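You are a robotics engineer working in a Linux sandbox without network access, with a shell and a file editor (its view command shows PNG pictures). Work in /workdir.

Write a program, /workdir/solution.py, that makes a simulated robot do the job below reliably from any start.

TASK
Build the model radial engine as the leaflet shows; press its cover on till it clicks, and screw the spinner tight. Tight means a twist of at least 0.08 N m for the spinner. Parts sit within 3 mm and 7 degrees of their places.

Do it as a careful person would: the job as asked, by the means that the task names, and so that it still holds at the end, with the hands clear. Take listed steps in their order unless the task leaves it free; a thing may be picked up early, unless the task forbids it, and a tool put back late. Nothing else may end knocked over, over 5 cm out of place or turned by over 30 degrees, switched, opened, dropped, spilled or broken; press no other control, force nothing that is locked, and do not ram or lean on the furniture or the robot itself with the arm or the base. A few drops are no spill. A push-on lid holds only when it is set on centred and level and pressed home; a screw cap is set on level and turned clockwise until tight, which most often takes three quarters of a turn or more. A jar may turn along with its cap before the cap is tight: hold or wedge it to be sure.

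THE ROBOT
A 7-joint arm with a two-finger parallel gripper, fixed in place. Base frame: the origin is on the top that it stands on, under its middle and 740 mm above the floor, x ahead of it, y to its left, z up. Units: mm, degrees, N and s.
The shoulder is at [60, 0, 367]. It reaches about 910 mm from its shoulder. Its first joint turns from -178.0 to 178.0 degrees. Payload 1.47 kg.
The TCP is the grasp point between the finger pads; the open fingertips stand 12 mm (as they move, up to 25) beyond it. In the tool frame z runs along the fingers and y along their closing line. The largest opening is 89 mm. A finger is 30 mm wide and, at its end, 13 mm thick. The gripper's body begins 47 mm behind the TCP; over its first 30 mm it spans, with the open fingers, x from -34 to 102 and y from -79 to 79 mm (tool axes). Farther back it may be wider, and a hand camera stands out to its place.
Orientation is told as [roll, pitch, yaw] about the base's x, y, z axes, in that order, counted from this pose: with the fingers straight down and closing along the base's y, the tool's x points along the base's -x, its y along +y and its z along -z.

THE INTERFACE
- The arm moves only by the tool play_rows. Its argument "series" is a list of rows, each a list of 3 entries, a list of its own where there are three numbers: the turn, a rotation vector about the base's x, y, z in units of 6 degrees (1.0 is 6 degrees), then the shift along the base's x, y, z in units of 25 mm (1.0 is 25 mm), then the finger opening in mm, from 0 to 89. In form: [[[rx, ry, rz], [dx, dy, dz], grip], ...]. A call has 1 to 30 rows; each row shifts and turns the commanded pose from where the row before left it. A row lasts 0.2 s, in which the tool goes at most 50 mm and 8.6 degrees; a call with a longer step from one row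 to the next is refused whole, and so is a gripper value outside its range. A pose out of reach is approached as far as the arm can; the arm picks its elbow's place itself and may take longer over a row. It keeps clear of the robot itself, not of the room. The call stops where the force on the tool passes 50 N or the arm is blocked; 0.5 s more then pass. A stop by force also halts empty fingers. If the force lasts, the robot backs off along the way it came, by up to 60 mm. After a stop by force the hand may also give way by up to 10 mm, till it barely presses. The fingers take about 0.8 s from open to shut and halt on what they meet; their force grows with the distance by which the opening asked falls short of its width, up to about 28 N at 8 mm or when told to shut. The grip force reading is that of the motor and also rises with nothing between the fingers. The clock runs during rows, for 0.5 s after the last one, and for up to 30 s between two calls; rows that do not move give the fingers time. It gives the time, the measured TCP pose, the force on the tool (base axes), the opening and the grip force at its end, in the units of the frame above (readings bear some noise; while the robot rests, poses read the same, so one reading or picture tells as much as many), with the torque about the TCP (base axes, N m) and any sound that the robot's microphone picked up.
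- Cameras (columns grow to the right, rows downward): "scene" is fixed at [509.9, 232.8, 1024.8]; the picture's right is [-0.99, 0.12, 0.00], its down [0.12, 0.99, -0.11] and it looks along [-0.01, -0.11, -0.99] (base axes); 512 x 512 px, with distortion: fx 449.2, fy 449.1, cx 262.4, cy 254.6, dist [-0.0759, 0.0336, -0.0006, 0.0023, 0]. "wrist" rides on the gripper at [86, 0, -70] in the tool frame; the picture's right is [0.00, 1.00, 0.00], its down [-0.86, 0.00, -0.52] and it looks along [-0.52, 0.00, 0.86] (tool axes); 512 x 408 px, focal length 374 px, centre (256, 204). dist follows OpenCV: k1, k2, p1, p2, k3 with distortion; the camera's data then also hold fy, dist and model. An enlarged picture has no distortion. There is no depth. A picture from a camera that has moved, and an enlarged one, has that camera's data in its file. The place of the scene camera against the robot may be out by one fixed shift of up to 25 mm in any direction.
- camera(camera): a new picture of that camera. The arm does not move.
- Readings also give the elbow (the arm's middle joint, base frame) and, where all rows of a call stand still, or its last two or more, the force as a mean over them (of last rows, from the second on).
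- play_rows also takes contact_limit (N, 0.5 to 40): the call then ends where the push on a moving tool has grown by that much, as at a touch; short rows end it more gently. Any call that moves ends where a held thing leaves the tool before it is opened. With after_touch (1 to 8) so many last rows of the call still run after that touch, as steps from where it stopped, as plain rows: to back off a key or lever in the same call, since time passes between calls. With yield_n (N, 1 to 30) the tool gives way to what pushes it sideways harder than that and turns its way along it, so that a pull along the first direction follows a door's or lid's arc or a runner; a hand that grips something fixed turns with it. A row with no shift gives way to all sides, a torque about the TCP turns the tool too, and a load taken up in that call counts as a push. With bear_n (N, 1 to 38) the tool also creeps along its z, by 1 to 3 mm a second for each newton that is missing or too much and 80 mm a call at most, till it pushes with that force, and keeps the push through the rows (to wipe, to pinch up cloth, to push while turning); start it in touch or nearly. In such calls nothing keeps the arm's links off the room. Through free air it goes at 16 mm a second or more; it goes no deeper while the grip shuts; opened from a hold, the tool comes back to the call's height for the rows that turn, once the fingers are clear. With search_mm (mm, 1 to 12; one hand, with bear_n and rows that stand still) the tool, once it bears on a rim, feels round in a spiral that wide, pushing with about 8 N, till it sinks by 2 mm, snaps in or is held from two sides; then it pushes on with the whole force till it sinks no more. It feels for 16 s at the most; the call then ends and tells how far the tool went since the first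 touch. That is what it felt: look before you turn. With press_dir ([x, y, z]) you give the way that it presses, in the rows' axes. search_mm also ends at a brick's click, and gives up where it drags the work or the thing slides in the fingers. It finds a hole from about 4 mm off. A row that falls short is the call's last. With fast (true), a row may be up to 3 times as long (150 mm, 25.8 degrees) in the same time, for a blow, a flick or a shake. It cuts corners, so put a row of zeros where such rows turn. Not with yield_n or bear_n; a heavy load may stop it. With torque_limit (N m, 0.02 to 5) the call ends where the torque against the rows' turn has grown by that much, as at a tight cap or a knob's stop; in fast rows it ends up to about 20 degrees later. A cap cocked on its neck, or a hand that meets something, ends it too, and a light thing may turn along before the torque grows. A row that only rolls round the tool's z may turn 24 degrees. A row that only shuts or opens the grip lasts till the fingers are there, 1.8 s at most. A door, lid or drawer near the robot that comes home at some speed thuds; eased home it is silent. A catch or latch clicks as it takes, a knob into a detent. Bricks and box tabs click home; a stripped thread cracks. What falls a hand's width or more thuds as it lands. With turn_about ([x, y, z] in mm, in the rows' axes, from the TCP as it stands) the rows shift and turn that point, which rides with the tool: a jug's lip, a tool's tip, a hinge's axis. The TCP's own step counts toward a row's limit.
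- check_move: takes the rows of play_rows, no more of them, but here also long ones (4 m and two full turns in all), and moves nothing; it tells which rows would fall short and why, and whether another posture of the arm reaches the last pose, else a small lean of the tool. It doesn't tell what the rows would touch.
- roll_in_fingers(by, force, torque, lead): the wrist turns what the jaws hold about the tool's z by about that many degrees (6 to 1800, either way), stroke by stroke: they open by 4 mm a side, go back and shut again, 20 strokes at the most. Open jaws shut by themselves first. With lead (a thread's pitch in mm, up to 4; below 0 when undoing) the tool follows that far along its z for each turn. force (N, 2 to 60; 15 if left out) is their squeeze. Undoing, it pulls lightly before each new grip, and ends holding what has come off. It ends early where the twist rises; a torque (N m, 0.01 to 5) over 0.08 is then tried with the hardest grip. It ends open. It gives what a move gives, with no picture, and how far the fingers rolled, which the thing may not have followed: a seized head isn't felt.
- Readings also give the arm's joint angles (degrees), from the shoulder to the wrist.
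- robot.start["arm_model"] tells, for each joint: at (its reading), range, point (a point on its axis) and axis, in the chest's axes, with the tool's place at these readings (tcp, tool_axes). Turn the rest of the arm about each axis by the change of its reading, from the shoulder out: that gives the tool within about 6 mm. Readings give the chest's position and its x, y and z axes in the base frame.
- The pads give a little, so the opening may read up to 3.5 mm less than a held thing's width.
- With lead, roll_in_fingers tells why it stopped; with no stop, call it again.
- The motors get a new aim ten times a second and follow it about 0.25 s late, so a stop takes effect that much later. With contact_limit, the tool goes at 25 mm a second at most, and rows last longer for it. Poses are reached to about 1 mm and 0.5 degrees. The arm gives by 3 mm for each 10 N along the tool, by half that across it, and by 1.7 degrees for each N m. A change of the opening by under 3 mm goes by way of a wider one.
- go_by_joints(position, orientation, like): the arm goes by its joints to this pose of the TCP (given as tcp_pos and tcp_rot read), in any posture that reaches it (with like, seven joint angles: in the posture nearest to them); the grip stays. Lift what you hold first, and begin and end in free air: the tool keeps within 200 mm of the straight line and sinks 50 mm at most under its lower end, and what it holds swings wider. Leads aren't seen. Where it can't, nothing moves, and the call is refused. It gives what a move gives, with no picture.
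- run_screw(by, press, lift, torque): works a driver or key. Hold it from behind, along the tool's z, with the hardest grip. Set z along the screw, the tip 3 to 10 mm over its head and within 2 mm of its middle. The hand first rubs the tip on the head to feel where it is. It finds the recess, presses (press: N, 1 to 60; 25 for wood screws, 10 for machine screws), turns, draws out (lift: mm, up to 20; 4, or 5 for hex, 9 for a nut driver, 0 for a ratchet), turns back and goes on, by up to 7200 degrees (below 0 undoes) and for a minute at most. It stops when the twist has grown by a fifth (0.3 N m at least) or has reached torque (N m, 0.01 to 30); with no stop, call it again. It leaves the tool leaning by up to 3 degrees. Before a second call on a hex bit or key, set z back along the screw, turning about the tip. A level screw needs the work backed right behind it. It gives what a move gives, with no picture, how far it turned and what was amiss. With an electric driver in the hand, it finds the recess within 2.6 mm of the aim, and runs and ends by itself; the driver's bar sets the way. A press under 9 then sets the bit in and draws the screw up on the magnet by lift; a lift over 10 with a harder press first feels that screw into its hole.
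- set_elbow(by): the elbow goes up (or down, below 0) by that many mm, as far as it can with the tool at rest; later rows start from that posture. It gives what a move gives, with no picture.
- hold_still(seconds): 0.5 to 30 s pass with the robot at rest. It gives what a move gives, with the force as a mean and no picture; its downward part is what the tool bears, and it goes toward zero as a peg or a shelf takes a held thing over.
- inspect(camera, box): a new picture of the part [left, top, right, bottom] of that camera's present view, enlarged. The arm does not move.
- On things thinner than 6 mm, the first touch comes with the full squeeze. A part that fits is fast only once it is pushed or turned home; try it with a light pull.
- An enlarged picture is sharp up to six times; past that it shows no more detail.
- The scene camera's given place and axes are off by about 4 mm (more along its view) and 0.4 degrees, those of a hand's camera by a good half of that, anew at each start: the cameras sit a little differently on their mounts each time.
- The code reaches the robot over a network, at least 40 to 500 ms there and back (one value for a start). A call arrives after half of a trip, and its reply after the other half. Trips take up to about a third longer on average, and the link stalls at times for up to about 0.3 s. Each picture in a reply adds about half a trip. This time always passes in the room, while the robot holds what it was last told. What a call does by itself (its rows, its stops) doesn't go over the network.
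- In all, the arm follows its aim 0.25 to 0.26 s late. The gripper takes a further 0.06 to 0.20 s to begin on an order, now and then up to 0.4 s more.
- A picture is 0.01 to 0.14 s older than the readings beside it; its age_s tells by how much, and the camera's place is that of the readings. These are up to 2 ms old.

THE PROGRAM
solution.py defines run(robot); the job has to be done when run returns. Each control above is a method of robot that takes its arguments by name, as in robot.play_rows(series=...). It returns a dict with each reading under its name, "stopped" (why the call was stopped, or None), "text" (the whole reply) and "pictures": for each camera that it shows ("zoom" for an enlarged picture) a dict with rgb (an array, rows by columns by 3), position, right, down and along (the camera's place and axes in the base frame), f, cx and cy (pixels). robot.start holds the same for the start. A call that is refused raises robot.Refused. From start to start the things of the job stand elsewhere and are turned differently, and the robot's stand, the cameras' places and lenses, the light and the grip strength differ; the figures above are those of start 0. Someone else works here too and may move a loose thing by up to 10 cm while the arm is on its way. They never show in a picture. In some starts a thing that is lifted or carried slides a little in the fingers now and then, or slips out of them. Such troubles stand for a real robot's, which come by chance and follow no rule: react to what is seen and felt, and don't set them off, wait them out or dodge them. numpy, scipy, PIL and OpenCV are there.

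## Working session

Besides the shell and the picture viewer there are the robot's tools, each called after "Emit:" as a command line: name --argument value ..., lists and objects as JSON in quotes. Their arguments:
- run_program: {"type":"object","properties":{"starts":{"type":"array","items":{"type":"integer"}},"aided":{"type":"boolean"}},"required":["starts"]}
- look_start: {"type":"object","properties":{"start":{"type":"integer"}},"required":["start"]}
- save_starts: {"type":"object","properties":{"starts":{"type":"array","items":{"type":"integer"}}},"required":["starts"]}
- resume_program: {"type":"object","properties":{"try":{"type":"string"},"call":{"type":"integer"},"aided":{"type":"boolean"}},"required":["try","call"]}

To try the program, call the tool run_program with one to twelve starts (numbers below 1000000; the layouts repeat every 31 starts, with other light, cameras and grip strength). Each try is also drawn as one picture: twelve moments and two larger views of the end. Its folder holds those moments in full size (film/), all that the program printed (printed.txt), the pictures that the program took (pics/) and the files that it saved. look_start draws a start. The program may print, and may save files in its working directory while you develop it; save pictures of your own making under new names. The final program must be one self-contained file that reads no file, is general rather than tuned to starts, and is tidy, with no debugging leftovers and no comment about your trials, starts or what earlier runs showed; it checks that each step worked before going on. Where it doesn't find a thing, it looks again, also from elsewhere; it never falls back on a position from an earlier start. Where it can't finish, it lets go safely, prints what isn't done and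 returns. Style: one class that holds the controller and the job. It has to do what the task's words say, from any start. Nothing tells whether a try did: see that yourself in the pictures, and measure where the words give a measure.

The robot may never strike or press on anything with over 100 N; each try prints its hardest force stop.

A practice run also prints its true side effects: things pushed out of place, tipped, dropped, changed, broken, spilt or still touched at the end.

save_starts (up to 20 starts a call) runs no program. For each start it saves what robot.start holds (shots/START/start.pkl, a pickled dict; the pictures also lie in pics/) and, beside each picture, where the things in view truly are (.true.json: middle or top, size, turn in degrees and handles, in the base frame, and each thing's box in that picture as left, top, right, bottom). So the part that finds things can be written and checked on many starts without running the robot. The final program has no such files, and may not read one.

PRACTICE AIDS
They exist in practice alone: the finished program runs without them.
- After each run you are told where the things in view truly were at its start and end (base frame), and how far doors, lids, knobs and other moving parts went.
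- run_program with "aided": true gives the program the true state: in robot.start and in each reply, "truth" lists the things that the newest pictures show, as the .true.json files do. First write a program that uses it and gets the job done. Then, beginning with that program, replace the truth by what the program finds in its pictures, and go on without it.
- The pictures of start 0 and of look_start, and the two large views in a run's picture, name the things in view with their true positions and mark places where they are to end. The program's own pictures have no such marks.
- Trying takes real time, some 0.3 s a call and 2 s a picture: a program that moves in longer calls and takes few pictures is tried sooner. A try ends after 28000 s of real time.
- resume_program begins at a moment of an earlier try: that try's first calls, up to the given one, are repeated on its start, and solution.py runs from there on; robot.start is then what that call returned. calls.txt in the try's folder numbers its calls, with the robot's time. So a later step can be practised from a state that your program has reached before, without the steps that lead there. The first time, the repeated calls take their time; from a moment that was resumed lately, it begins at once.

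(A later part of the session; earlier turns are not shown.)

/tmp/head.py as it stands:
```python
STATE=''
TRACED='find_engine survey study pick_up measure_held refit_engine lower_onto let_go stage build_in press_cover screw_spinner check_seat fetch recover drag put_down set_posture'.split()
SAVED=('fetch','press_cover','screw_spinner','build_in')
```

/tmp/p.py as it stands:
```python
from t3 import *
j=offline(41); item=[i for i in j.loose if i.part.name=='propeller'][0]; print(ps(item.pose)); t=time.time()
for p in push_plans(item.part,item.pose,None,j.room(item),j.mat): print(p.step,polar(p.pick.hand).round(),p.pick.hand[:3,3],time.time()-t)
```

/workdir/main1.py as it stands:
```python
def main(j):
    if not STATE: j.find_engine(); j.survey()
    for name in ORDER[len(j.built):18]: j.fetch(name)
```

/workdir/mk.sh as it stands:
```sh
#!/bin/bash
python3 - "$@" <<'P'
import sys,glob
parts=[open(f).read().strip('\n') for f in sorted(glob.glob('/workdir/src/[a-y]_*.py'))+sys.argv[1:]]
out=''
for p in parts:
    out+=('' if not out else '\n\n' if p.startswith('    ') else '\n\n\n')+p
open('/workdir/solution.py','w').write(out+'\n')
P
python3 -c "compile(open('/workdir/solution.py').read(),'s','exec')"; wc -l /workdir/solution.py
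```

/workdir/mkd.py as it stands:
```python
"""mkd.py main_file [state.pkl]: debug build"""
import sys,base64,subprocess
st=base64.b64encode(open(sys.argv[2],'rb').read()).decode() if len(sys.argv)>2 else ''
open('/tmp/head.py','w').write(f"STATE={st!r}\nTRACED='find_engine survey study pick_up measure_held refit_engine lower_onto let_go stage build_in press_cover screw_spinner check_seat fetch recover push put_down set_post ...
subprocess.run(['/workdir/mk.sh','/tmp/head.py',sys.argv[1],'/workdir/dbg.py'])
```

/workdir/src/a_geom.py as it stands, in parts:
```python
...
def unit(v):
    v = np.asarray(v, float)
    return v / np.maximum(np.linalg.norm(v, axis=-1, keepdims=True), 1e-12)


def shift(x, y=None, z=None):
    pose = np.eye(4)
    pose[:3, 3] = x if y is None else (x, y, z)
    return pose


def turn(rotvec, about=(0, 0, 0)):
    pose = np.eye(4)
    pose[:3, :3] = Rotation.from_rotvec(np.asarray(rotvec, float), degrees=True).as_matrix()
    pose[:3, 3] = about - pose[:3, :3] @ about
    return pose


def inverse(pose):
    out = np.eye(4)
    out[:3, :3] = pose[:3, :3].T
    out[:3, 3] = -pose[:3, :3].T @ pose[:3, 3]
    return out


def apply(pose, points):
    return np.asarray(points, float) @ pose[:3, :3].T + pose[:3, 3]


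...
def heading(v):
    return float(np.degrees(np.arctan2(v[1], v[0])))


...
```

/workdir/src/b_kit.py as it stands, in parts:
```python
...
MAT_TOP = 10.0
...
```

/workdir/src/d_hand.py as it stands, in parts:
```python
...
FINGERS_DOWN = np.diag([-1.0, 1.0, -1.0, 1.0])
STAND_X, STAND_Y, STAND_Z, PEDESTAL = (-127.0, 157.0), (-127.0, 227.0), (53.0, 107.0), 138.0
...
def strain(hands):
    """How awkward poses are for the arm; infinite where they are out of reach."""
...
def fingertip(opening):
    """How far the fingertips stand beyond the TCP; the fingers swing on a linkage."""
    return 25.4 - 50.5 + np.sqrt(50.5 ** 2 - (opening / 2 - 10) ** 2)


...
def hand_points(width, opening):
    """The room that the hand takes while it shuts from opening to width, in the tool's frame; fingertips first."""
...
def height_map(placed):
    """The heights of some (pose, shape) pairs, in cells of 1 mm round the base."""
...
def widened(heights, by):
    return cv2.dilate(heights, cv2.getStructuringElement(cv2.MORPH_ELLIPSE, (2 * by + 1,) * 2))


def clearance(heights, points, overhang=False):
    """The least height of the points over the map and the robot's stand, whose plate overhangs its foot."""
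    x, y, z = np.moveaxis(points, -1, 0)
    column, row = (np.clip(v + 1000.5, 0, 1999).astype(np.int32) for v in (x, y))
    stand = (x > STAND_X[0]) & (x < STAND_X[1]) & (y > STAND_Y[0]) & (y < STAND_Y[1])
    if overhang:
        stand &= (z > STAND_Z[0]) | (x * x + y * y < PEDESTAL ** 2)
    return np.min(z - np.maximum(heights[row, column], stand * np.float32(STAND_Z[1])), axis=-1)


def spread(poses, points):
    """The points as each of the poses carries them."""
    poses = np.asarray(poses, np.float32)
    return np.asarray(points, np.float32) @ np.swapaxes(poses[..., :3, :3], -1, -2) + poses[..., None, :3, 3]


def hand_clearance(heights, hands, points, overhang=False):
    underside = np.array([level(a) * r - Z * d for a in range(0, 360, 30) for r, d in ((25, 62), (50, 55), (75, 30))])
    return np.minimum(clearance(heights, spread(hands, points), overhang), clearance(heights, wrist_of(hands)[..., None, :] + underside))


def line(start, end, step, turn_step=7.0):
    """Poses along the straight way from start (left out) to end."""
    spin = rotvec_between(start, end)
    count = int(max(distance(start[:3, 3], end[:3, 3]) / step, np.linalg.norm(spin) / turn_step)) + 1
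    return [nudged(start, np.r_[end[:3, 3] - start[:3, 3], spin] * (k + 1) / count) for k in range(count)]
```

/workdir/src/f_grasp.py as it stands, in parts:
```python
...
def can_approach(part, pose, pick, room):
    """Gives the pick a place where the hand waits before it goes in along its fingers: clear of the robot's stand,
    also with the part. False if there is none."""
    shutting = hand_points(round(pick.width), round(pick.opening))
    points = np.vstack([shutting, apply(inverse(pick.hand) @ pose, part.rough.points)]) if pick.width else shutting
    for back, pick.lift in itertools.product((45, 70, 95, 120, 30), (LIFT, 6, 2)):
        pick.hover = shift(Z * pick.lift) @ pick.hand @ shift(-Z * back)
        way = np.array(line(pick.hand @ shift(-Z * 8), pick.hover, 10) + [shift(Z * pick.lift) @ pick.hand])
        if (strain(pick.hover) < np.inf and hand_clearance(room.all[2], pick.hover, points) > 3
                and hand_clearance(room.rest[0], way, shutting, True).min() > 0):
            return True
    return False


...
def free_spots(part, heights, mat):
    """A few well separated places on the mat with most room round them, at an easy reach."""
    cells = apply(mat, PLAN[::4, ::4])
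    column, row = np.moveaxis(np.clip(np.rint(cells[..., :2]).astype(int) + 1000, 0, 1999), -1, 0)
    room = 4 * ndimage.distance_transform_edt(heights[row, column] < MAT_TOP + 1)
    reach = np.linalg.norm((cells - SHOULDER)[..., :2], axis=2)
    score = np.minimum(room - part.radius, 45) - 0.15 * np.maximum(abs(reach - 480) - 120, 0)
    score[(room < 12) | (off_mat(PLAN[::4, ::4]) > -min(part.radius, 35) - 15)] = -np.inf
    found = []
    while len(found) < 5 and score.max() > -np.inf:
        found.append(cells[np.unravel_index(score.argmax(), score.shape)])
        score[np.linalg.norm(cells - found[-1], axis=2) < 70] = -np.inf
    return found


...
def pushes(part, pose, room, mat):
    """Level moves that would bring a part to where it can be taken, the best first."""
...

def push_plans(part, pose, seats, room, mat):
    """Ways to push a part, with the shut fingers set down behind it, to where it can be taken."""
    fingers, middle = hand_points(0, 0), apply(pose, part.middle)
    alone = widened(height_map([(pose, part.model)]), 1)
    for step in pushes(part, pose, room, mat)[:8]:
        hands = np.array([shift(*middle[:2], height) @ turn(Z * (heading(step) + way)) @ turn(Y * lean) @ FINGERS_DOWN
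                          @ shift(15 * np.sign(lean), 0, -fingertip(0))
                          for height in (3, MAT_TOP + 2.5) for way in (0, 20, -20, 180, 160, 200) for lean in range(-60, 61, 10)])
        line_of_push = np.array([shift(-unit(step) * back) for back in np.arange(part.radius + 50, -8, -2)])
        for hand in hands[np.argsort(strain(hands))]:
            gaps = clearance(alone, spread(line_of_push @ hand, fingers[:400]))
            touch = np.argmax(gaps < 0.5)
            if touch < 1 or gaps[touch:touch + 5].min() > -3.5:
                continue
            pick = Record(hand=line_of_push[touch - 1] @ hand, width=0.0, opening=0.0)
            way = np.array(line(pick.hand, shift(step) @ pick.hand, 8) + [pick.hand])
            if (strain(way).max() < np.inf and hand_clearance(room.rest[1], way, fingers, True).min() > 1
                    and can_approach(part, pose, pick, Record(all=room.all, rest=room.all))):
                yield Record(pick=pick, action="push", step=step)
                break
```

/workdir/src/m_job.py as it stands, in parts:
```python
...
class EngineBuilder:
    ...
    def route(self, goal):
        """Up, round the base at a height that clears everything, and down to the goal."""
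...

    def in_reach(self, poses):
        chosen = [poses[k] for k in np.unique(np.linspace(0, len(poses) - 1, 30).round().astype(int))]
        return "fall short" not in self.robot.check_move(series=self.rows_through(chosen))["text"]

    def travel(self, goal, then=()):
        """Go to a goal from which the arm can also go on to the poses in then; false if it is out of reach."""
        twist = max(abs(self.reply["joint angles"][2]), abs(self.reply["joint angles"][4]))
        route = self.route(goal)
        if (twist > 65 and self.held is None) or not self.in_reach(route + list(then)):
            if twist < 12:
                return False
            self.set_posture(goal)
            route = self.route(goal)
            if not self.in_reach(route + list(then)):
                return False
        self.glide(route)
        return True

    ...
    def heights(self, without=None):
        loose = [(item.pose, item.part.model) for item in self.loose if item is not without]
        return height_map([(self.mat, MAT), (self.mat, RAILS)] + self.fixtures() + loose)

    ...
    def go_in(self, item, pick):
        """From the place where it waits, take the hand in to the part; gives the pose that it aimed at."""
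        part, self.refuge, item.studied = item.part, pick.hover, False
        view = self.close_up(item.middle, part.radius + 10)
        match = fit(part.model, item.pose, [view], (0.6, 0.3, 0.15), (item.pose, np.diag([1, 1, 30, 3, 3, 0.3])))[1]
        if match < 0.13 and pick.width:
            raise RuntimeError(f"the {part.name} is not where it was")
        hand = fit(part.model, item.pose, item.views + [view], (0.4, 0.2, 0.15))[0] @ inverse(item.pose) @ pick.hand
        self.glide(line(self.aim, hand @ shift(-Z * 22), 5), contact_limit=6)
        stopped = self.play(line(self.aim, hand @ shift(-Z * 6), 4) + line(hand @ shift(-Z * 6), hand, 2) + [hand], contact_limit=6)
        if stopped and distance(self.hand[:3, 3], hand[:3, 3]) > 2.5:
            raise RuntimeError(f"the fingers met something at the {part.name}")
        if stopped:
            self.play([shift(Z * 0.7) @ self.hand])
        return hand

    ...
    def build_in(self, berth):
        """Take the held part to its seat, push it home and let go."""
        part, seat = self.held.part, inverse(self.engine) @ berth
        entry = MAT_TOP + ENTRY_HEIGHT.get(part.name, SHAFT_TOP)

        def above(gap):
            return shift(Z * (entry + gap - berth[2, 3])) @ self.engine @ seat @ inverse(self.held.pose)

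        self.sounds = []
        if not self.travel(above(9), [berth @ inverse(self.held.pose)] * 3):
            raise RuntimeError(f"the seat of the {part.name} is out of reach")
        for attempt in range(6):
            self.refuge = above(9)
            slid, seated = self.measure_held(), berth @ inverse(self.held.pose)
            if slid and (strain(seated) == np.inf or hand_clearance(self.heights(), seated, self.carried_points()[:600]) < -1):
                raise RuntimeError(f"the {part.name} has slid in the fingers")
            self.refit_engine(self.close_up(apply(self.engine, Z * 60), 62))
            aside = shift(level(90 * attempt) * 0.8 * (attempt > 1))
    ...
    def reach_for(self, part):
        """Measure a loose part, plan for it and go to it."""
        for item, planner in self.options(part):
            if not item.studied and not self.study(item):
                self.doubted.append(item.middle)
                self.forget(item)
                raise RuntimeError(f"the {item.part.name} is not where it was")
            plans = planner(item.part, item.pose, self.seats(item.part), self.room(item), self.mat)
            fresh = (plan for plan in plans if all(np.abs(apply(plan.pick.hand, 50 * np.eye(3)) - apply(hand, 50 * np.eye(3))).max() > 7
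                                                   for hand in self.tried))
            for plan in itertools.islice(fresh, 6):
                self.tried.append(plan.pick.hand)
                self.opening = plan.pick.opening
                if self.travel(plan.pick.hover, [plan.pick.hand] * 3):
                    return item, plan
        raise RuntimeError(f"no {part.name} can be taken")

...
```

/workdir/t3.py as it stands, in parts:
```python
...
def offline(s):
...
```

```bash
cd /workdir && python3 - <<'E'
p='src/d_hand.py'; s=open(p).read()
s=s.replace('''def clearance(heights, points, overhang=False):
    """The least height of the points over the map and the robot's stand, whose plate overhangs its foot."""
    x, y, z = np.moveaxis(points, -1, 0)
    column, row = (np.clip(v + 1000.5, 0, 1999).astype(np.int32) for v in (x, y))
''','''def height_under(heights, points):
    cells = np.clip(points[..., :2] + 1000.5, 0, 1999).astype(np.int32)
    return heights[cells[..., 1], cells[..., 0]]


def clearance(heights, points, overhang=False):
    """The least height of the points over the map and the robot's stand, whose plate overhangs its foot."""
    x, y, z = np.moveaxis(points, -1, 0)
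''').replace("np.maximum(heights[row, column], stand","np.maximum(height_under(heights, points), stand")
open(p,'w').write(s)
p='src/f_grasp.py'; s=open(p).read()
s=s.replace("""            gaps = clearance(alone, spread(line_of_push @ hand, fingers[:400]))
""","""            passing = spread(line_of_push @ hand, fingers[:400])
            gaps = np.min(passing[..., 2] - height_under(alone, passing), axis=1)
""")
s=s.replace("""    column, row = np.moveaxis(np.clip(np.rint(cells[..., :2]).astype(int) + 1000, 0, 1999), -1, 0)
    room = 4 * ndimage.distance_transform_edt(heights[row, column] < MAT_TOP + 1)""","""    room = 4 * ndimage.distance_transform_edt(height_under(heights, cells) < MAT_TOP + 1)""")
open(p,'w').write(s)
E
cp /tmp/p.py p.py; python3 p.py; (python3 t11.py 1 30 cylinder  > /tmp/o1 &  python3 t11.py 1 30 propeller > /tmp/o2; wait); cat /tmp/o1 /tmp/o2
```

```text
[173.34  69.21  10.01] yaw 89.01 tilt 0.00
cylinder {'plan': 21, 'none': 4, 'skew': 5} 77 ['141,-33,11 y-98 t90 off29', '165,45,4 y-112 t26 off11', '167,62,10 y-109 t32 off0', '150,146,0 y70 t0 off18']
propeller {'none': 17, 'skew': 8, 'plan': 5} 82 ['155,194,5 y152 t6 off14', '166,145,5 y76 t8 off12', '159,116,9 y123 t8 off9', '156,53,3 y-59 t8 off25', '168,-95,9 y19 t8 off4', '153,-99,8 y42 t8 off11']
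```

```bash
cd /workdir && cat > p.py <<'E'
from t3 import *
j=offline(41); item=[i for i in j.loose if i.part.name=='propeller'][0]; part,pose=item.part,item.pose; room=j.room(item)
fingers, middle = hand_points(0, 0), apply(pose, part.middle)
alone = widened(height_map([(pose, part.model)]), 1)
P=pushes(part, pose, room, j.mat); print(P)
for step in P[:2]:
  for way in (0,):
    for lean in range(-60,61,10):
        hand=shift(*middle[:2], 12.5) @ turn(Z * (heading(step) + way+180)) @ turn(Y * lean) @ FINGERS_DOWN@ shift(15 * np.sign(lean), 0, -fingertip(0))
        L = np.array([shift(-unit(step) * back) for back in np.arange(part.radius + 50, -8, -2)])
        passing = spread(L @ hand, fingers[:400]); gaps = np.min(passing[..., 2] - height_under(alone, passing), axis=1); touch=np.argmax(gaps<0.5)
        h=L[touch-1]@hand; S=spread(h,fingers); x,y,z=S.T
        print(lean,touch,gaps[touch:touch+5],h[:3,3],'low',S[S[:,2].argmin()],strain(h),hand_clearance(room.rest[1],h,fingers,True),np.maximum.reduce([x-150,y-220,60-z,z-100,-120-y]).min().round(1),np.where(z<60,np.hypot(x,y),999).min().round())
E
python3 p.py
```

```text
[array([ 69.28, -40.  ,   0.  ]), array([55.,  0.,  0.])]
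-60 63 [-1.71 -3.21 -4.71 -5.41 -6.21] [162.59  75.42  37.69] low [276.35   9.74 -17.27] inf -52.51924133300781 1.9 153.0
-50 63 [-0.43 -2.36 -2.36 -4.28 -6.21] [158.63  77.71  39.67] low [253.26  23.07   3.66] 5.960318763825015 -51.689002990722656 -7.0 151.0
-40 65 [-1.62 -3.91 -6.21 -6.21 -8.41] [157.88  78.14  40.83] low [153.75  79.37  12.5 ] 4.276093036527038 -53.82013702392578 -13.5 151.0
-30 65 [-1.02 -3.61 -6.21 -6.21 -8.41] [153.57  80.63  41.13] low [153.75  79.37  12.5 ] 4.442906775246255 -53.51091003417969 -18.4 150.0
-20 66 [-3.39 -6.21 -6.21 -8.41 -8.41] [151.01  82.11  40.56] low [155.49  78.37  12.5 ] inf -52.63531494140625 -18.8 150.0
-10 66 [-3.26 -6.21 -6.21 -8.41 -8.41] [146.86  84.5   39.13] low [155.49  78.37  12.5 ] inf -53.951637268066406 -19.2 147.0
0 59 [-6.21 -6.21 -8.41 -8.41 -8.41] [143.86  86.23  36.9 ] low [130.37  92.87  12.5 ] inf -51.5 -18.1 139.0
10 52 [-1.   -1.   -3.2  -3.2  -3.85] [140.86  87.96  39.13] low [131.24  92.37  12.5 ] inf -53.951637268066406 -19.6 136.0
20 58 [-0.72 -0.72 -2.   -2.36 -3.28] [147.11  84.36  40.56] low [141.63  86.37  12.5 ] inf -52.63531494140625 -19.8 138.0
30 62 [-0.91 -2.46 -2.79 -4.34 -4.66] [149.74  82.84  41.13] low [148.56  82.37  12.5 ] inf -53.51091003417969 -19.6 138.0
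40 64 [-1.39 -3.8  -3.8  -6.21 -6.21] [148.89  83.33  40.83] low [152.02  80.37  12.5 ] inf -57.72986602783203 -19.9 101.0
50 64 [-0.47 -3.34 -3.34 -6.21 -6.21] [144.68  85.76  39.67] low [152.02  80.37  12.5 ] inf -66.86013793945312 -19.7 97.0
60 65 [ 0.28 -2.96 -6.21 -6.21 -8.41] [142.45  87.05  37.69] low [153.75  79.37  12.5 ] inf -78.67306518554688 -20.0 70.0
-60 63 [-1.41 -1.41 -3.91 -5.41 -6.91] [160.93  69.21  37.69] low [292.29  69.21 -17.27] 4.173720015458918 -48.16699981689453 8.5 144.0
-50 65 [-2.63 -4.56 -6.48 -6.48 -8.41] [160.35  69.21  39.67] low [269.62  69.21   3.66] 2.937741713691241 -50.949462890625 6.5 143.0
-40 66 [-1.52 -3.82 -6.11 -8.41 -8.41] [157.49  69.21  40.83] low [153.3   68.21  12.5 ] 1.9541345441041342 -50.70294952392578 3.7 142.0
-30 66 [-0.62 -3.22 -5.81 -8.41 -8.41] [152.51  69.21  41.13] low [153.3   68.21  12.5 ] 2.5020249845151334 -52.591033935546875 -1.2 139.0
-20 67 [ 0.04 -5.59 -8.41 -8.41 -8.41] [149.55  69.21  40.56] low [155.3   68.21  12.5 ] inf -52.63531494140625 -6.5 139.0
-10 68 [-5.46 -8.41 -8.41 -8.41 -8.41] [146.76  69.21  39.13] low [157.3   68.21  12.5 ] inf -53.951637268066406 -11.9 140.0
0 61 [-8.41 -8.41 -8.41 -8.41 -8.41] [143.3   69.21  36.9 ] low [128.3   68.21  12.5 ] inf -51.5 -17.9 136.0
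10 54 [-3.2  -3.2  -3.85 -3.85 -4.51] [139.83  69.21  39.13] low [129.3   68.21  12.5 ] inf -74.80384826660156 -19.6 129.0
20 58 [-0.72 -0.72 -2.   -2.   -3.28] [143.05  69.21  40.56] low [137.3   68.21  12.5 ] inf -64.42984008789062 -19.8 129.0
30 62 [-0.91 -0.91 -2.79 -4.66 -4.66] [146.09  69.21  41.13] low [145.3   68.21  12.5 ] inf -61.591033935546875 -18.6 129.0
40 64 [-1.18 -1.18 -3.59 -6.   -6.  ] [145.11  69.21  40.83] low [149.3   68.21  12.5 ] inf -65.39031219482422 -19.9 94.0
50 65 [ 0.21 -2.67 -5.54 -5.54 -8.41] [142.25  69.21  39.67] low [151.3   68.21  12.5 ] inf -70.07406616210938 -19.7 55.0
60 67 [-1.92 -5.16 -8.41 -8.41 -8.41] [141.67  69.21  37.69] low [155.3   68.21  12.5 ] inf -78.67306518554688 -20.0 36.0
```

```bash
cd /workdir && python3 - <<'E'
p='src/d_hand.py'; s=open(p).read()
s=s.replace("stand &= (z > STAND_Z[0]) | (x * x + y * y < PEDESTAL ** 2)","stand &= (z > STAND_Z[0] + np.maximum(x + 4 - STAND_X[1], 0)) | (x * x + y * y < PEDESTAL ** 2)")
open(p,'w').write(s)
p='src/f_grasp.py'; s=open(p).read()
a=s.index("def push_plans")
s=s[:a]+'''def push_plans(part, pose, seats, room, mat):
    """Ways to push a part, with the fingers set down behind it, to where it can be taken. A push beside its middle
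    turns it as well."""
    middle, alone = apply(pose, part.middle), widened(height_map([(pose, part.model)]), 1)
    steps, backs = pushes(part, pose, room, mat)[:6], np.arange(part.radius + 50, -8, -1.5)
    for (opening, aside), step in itertools.product(((0, 0), (30, 0), (0, 0.4), (0, -0.4), (0, 0.75), (0, -0.75)), steps):
        fingers, beside = hand_points(opening, opening), middle + np.cross(Z, unit(step)) * aside * part.radius
        hands = np.array([shift(*beside[:2], height) @ turn(Z * (heading(step) + way)) @ turn(Y * lean) @ FINGERS_DOWN
                          @ shift(15 * np.sign(lean), 0, -fingertip(opening))
                          for height in (2.5, MAT_TOP + 2) for way in (0, 20, -20, 180, 160, 200) for lean in range(-45, 46, 5)])
        for hand in hands[np.argsort(strain(hands))]:
            passing = apply(hand, fingers[:400]) - backs[:, None, None] * unit(step)
            gaps = np.min(passing[..., 2] - height_under(alone, passing), axis=1)
            touch = np.argmax(gaps < 0.5)
            pick = Record(hand=shift(-backs[touch - 1] * unit(step)) @ hand, width=opening, opening=opening, grasp=None)
            if touch < 1 or gaps[touch:touch + 7].min() > -3.5 or hand_clearance(room.rest[1], pick.hand, fingers, True) < 1:
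                continue
            way = np.array(line(pick.hand, shift(step) @ pick.hand, 8))
            if (strain(way).max() < np.inf and hand_clearance(room.rest[1], way, fingers, True).min() > 1
                    and can_approach(part, pose, pick, Record(all=room.all, rest=room.all))):
                yield Record(pick=pick, action="push", step=step)
                break
'''
s=s.replace("apply(inverse(pick.hand) @ pose, part.rough.points)]) if pick.width else shutting","apply(inverse(pick.hand) @ pose, part.rough.points)]) if pick.grasp is not None else shutting")
open(p,'w').write(s)
p='src/m_job.py'; s=open(p).read()
s=s.replace("""        if match < 0.13 and pick.width:""","""        if match < 0.13 and pick.grasp is not None:""")
s=s.replace("""    def in_reach(self, poses):
        chosen = [poses[k] for k in np.unique(np.linspace(0, len(poses) - 1, 30).round().astype(int))]
""","""    def in_reach(self, route, then):
        chosen = [route[k] for k in np.unique(np.linspace(0, len(route) - 1, 30 - len(then)).round().astype(int))] + list(then)
""").replace("self.in_reach(route + list(then))","self.in_reach(route, then)")
s=s.replace("[berth @ inverse(self.held.pose)] * 3","[berth @ inverse(self.held.pose)]")
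s=s.replace("""                if self.travel(plan.pick.hover, [plan.pick.hand] * 3):
""","""                in_and_out = [pick.hand, shift(Z * pick.lift) @ pick.hand, *line(shift(Z * pick.lift) @ pick.hand, pick.hover, 20)]
                if self.travel(pick.hover, in_and_out):
""").replace("""                self.tried.append(plan.pick.hand)
                self.opening = plan.pick.opening
""","""                pick, self.opening = plan.pick, plan.pick.opening
                self.tried.append(pick.hand)
""")
open(p,'w').write(s)
E
cp /tmp/p.py p.py; python3 p.py; (python3 t11.py 1 30 cylinder  > /tmp/o1 &  python3 t11.py 1 30 propeller > /tmp/o2; wait); cat /tmp/o1 /tmp/o2
```

```text
[173.34  69.21  10.01] yaw 89.01 tilt 0.00
[ 69.28 -40.     0.  ] [194.  57.  40.  41.  17. 293.] [165.41 163.06  39.86] 13.481457710266113
cylinder {'plan': 22, 'none': 3, 'skew': 5} 111 ['141,-33,11 y-98 t90 off29', '165,45,4 y-112 t26 off11', '167,62,10 y-109 t32 off0']
propeller {'none': 10, 'skew': 8, 'push': 7, 'plan': 5} 204 ['155,194,5 y152 t6 off14', '166,145,5 y76 t8 off12', '156,53,3 y-59 t8 off25', '168,-95,9 y19 t8 off4', '153,-99,8 y42 t8 off11', '160,52,5 y-98 t8 off15']
```

```bash
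cd /workdir && cat > p2.py <<'E'
from t3 import *
j=offline(41); item=[i for i in j.loose if i.part.name=='propeller'][0]; part,pose=item.part,item.pose; room=j.room(item)
middle = apply(pose, part.middle); alone = widened(height_map([(pose, part.model)]), 1); backs=np.arange(part.radius + 50, -8, -1.5)
step=np.array([55.,0,0])
for opening,aside in ((30,0),(0,.4),(0,-.4),(0,.75),(0,-.75)):
    fingers, beside = hand_points(opening, opening), middle + np.cross(Z, unit(step)) * aside * part.radius
    for lean in (-45,-40,-35):
        hand=shift(*beside[:2], 12) @ turn(Z * (heading(step) +180)) @ turn(Y * lean) @ FINGERS_DOWN@ shift(15 * np.sign(lean), 0, -fingertip(opening))
        passing = apply(hand, fingers[:400]) - backs[:, None, None] * unit(step); gaps = np.min(passing[..., 2] - height_under(alone, passing), axis=1); touch=np.argmax(gaps<0.5)
        h=shift(-backs[touch - 1] * unit(step))@hand; S=spread(h,fingers); x,y,z=S.T
        way=np.array(line(h,shift(step)@h,8))
        print(opening,aside,lean,gaps[touch:touch+7].min().round(1),h[:3,3],'strain',strain(h).round(1),'clear',hand_clearance(room.rest[1],h,fingers,True).round(1),hand_clearance(room.rest[1],way[2:],fingers,True).min().round(1),'plate',np.hypot(np.maximum(x-150,0),np.maximum(60-z,0))[z<107].min().round(1),np.where(z<60,np.hypot(x,y),999).min().round())
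E
python3 p2.py
```

```text
30 0 -45 -6.7 [163.98  69.21  40.39] strain 2.3 clear -17.2 -3.1 plate 9.2 142.0
30 0 -40 -6.7 [161.48  69.21  40.91] strain 1.9 clear -51.2 2.0 plate 6.1 140.0
30 0 -35 -6.7 [160.44  69.21  41.21] strain 1.7 clear -51.6 2.0 plate 5.0 140.0
0 0.4 -45 -6.7 [161.95 109.23  39.86] strain 3.3 clear -17.4 -17.4 plate 7.9 165.0
0 0.4 -40 -6.7 [159.49 109.23  40.33] strain 2.7 clear -51.2 -7.1 plate 5.1 164.0
0 0.4 -35 -6.7 [160.01 109.23  40.59] strain 2.1 clear -51.6 2.0 plate 5.0 165.0
0 -0.4 -45 -5.1 [161.95  29.19  39.86] strain 1.3 clear -76.4 -17.4 plate 7.9 135.0
0 -0.4 -40 -5.1 [159.49  29.19  40.33] strain 1.1 clear -78.1 -7.1 plate 5.1 133.0
0 -0.4 -35 -5.1 [158.51  29.19  40.59] strain 1.4 clear -79.9 2.0 plate 4.0 133.0
0 0.75 -45 -6.7 [160.45 144.24  39.86] strain 3.9 clear -51.2 2.0 plate 6.7 187.0
0 0.75 -40 -6.7 [159.49 144.24  40.33] strain 3.1 clear -51.2 2.0 plate 5.1 186.0
0 0.75 -35 -6.7 [158.51 144.24  40.59] strain 2.4 clear -51.6 2.0 plate 4.0 186.0
0 -0.75 -45 -5.1 [160.45  -5.82  39.86] strain 1.0 clear -79.1 -17.4 plate 6.7 133.0
0 -0.75 -40 -5.1 [159.49  -5.82  40.33] strain 0.8 clear -78.1 -7.1 plate 5.1 132.0
0 -0.75 -35 -5.1 [157.01  -5.82  40.59] strain 1.3 clear -82.1 2.0 plate 2.5 131.0
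```

```bash
cd /workdir && sed -i "s/print(ps(item.pose));/j.loose=[i for i in j.loose if i.part.name in('propeller','spinner','hub plate')];/" p.py && python3 p.py
```

```text
[55.  0.  0.] [125.  34.  40.  25.  37. 146.] [163.98  69.21  40.39] 7.171027898788452
[ 69.28 -40.     0.  ] [194.  57.  40.  41.  17. 113.] [165.41 163.06  39.86] 12.277209043502808
```

```bash
cd /workdir
python3 mkd.py main1.py
```

```text
1704 /workdir/solution.py
```

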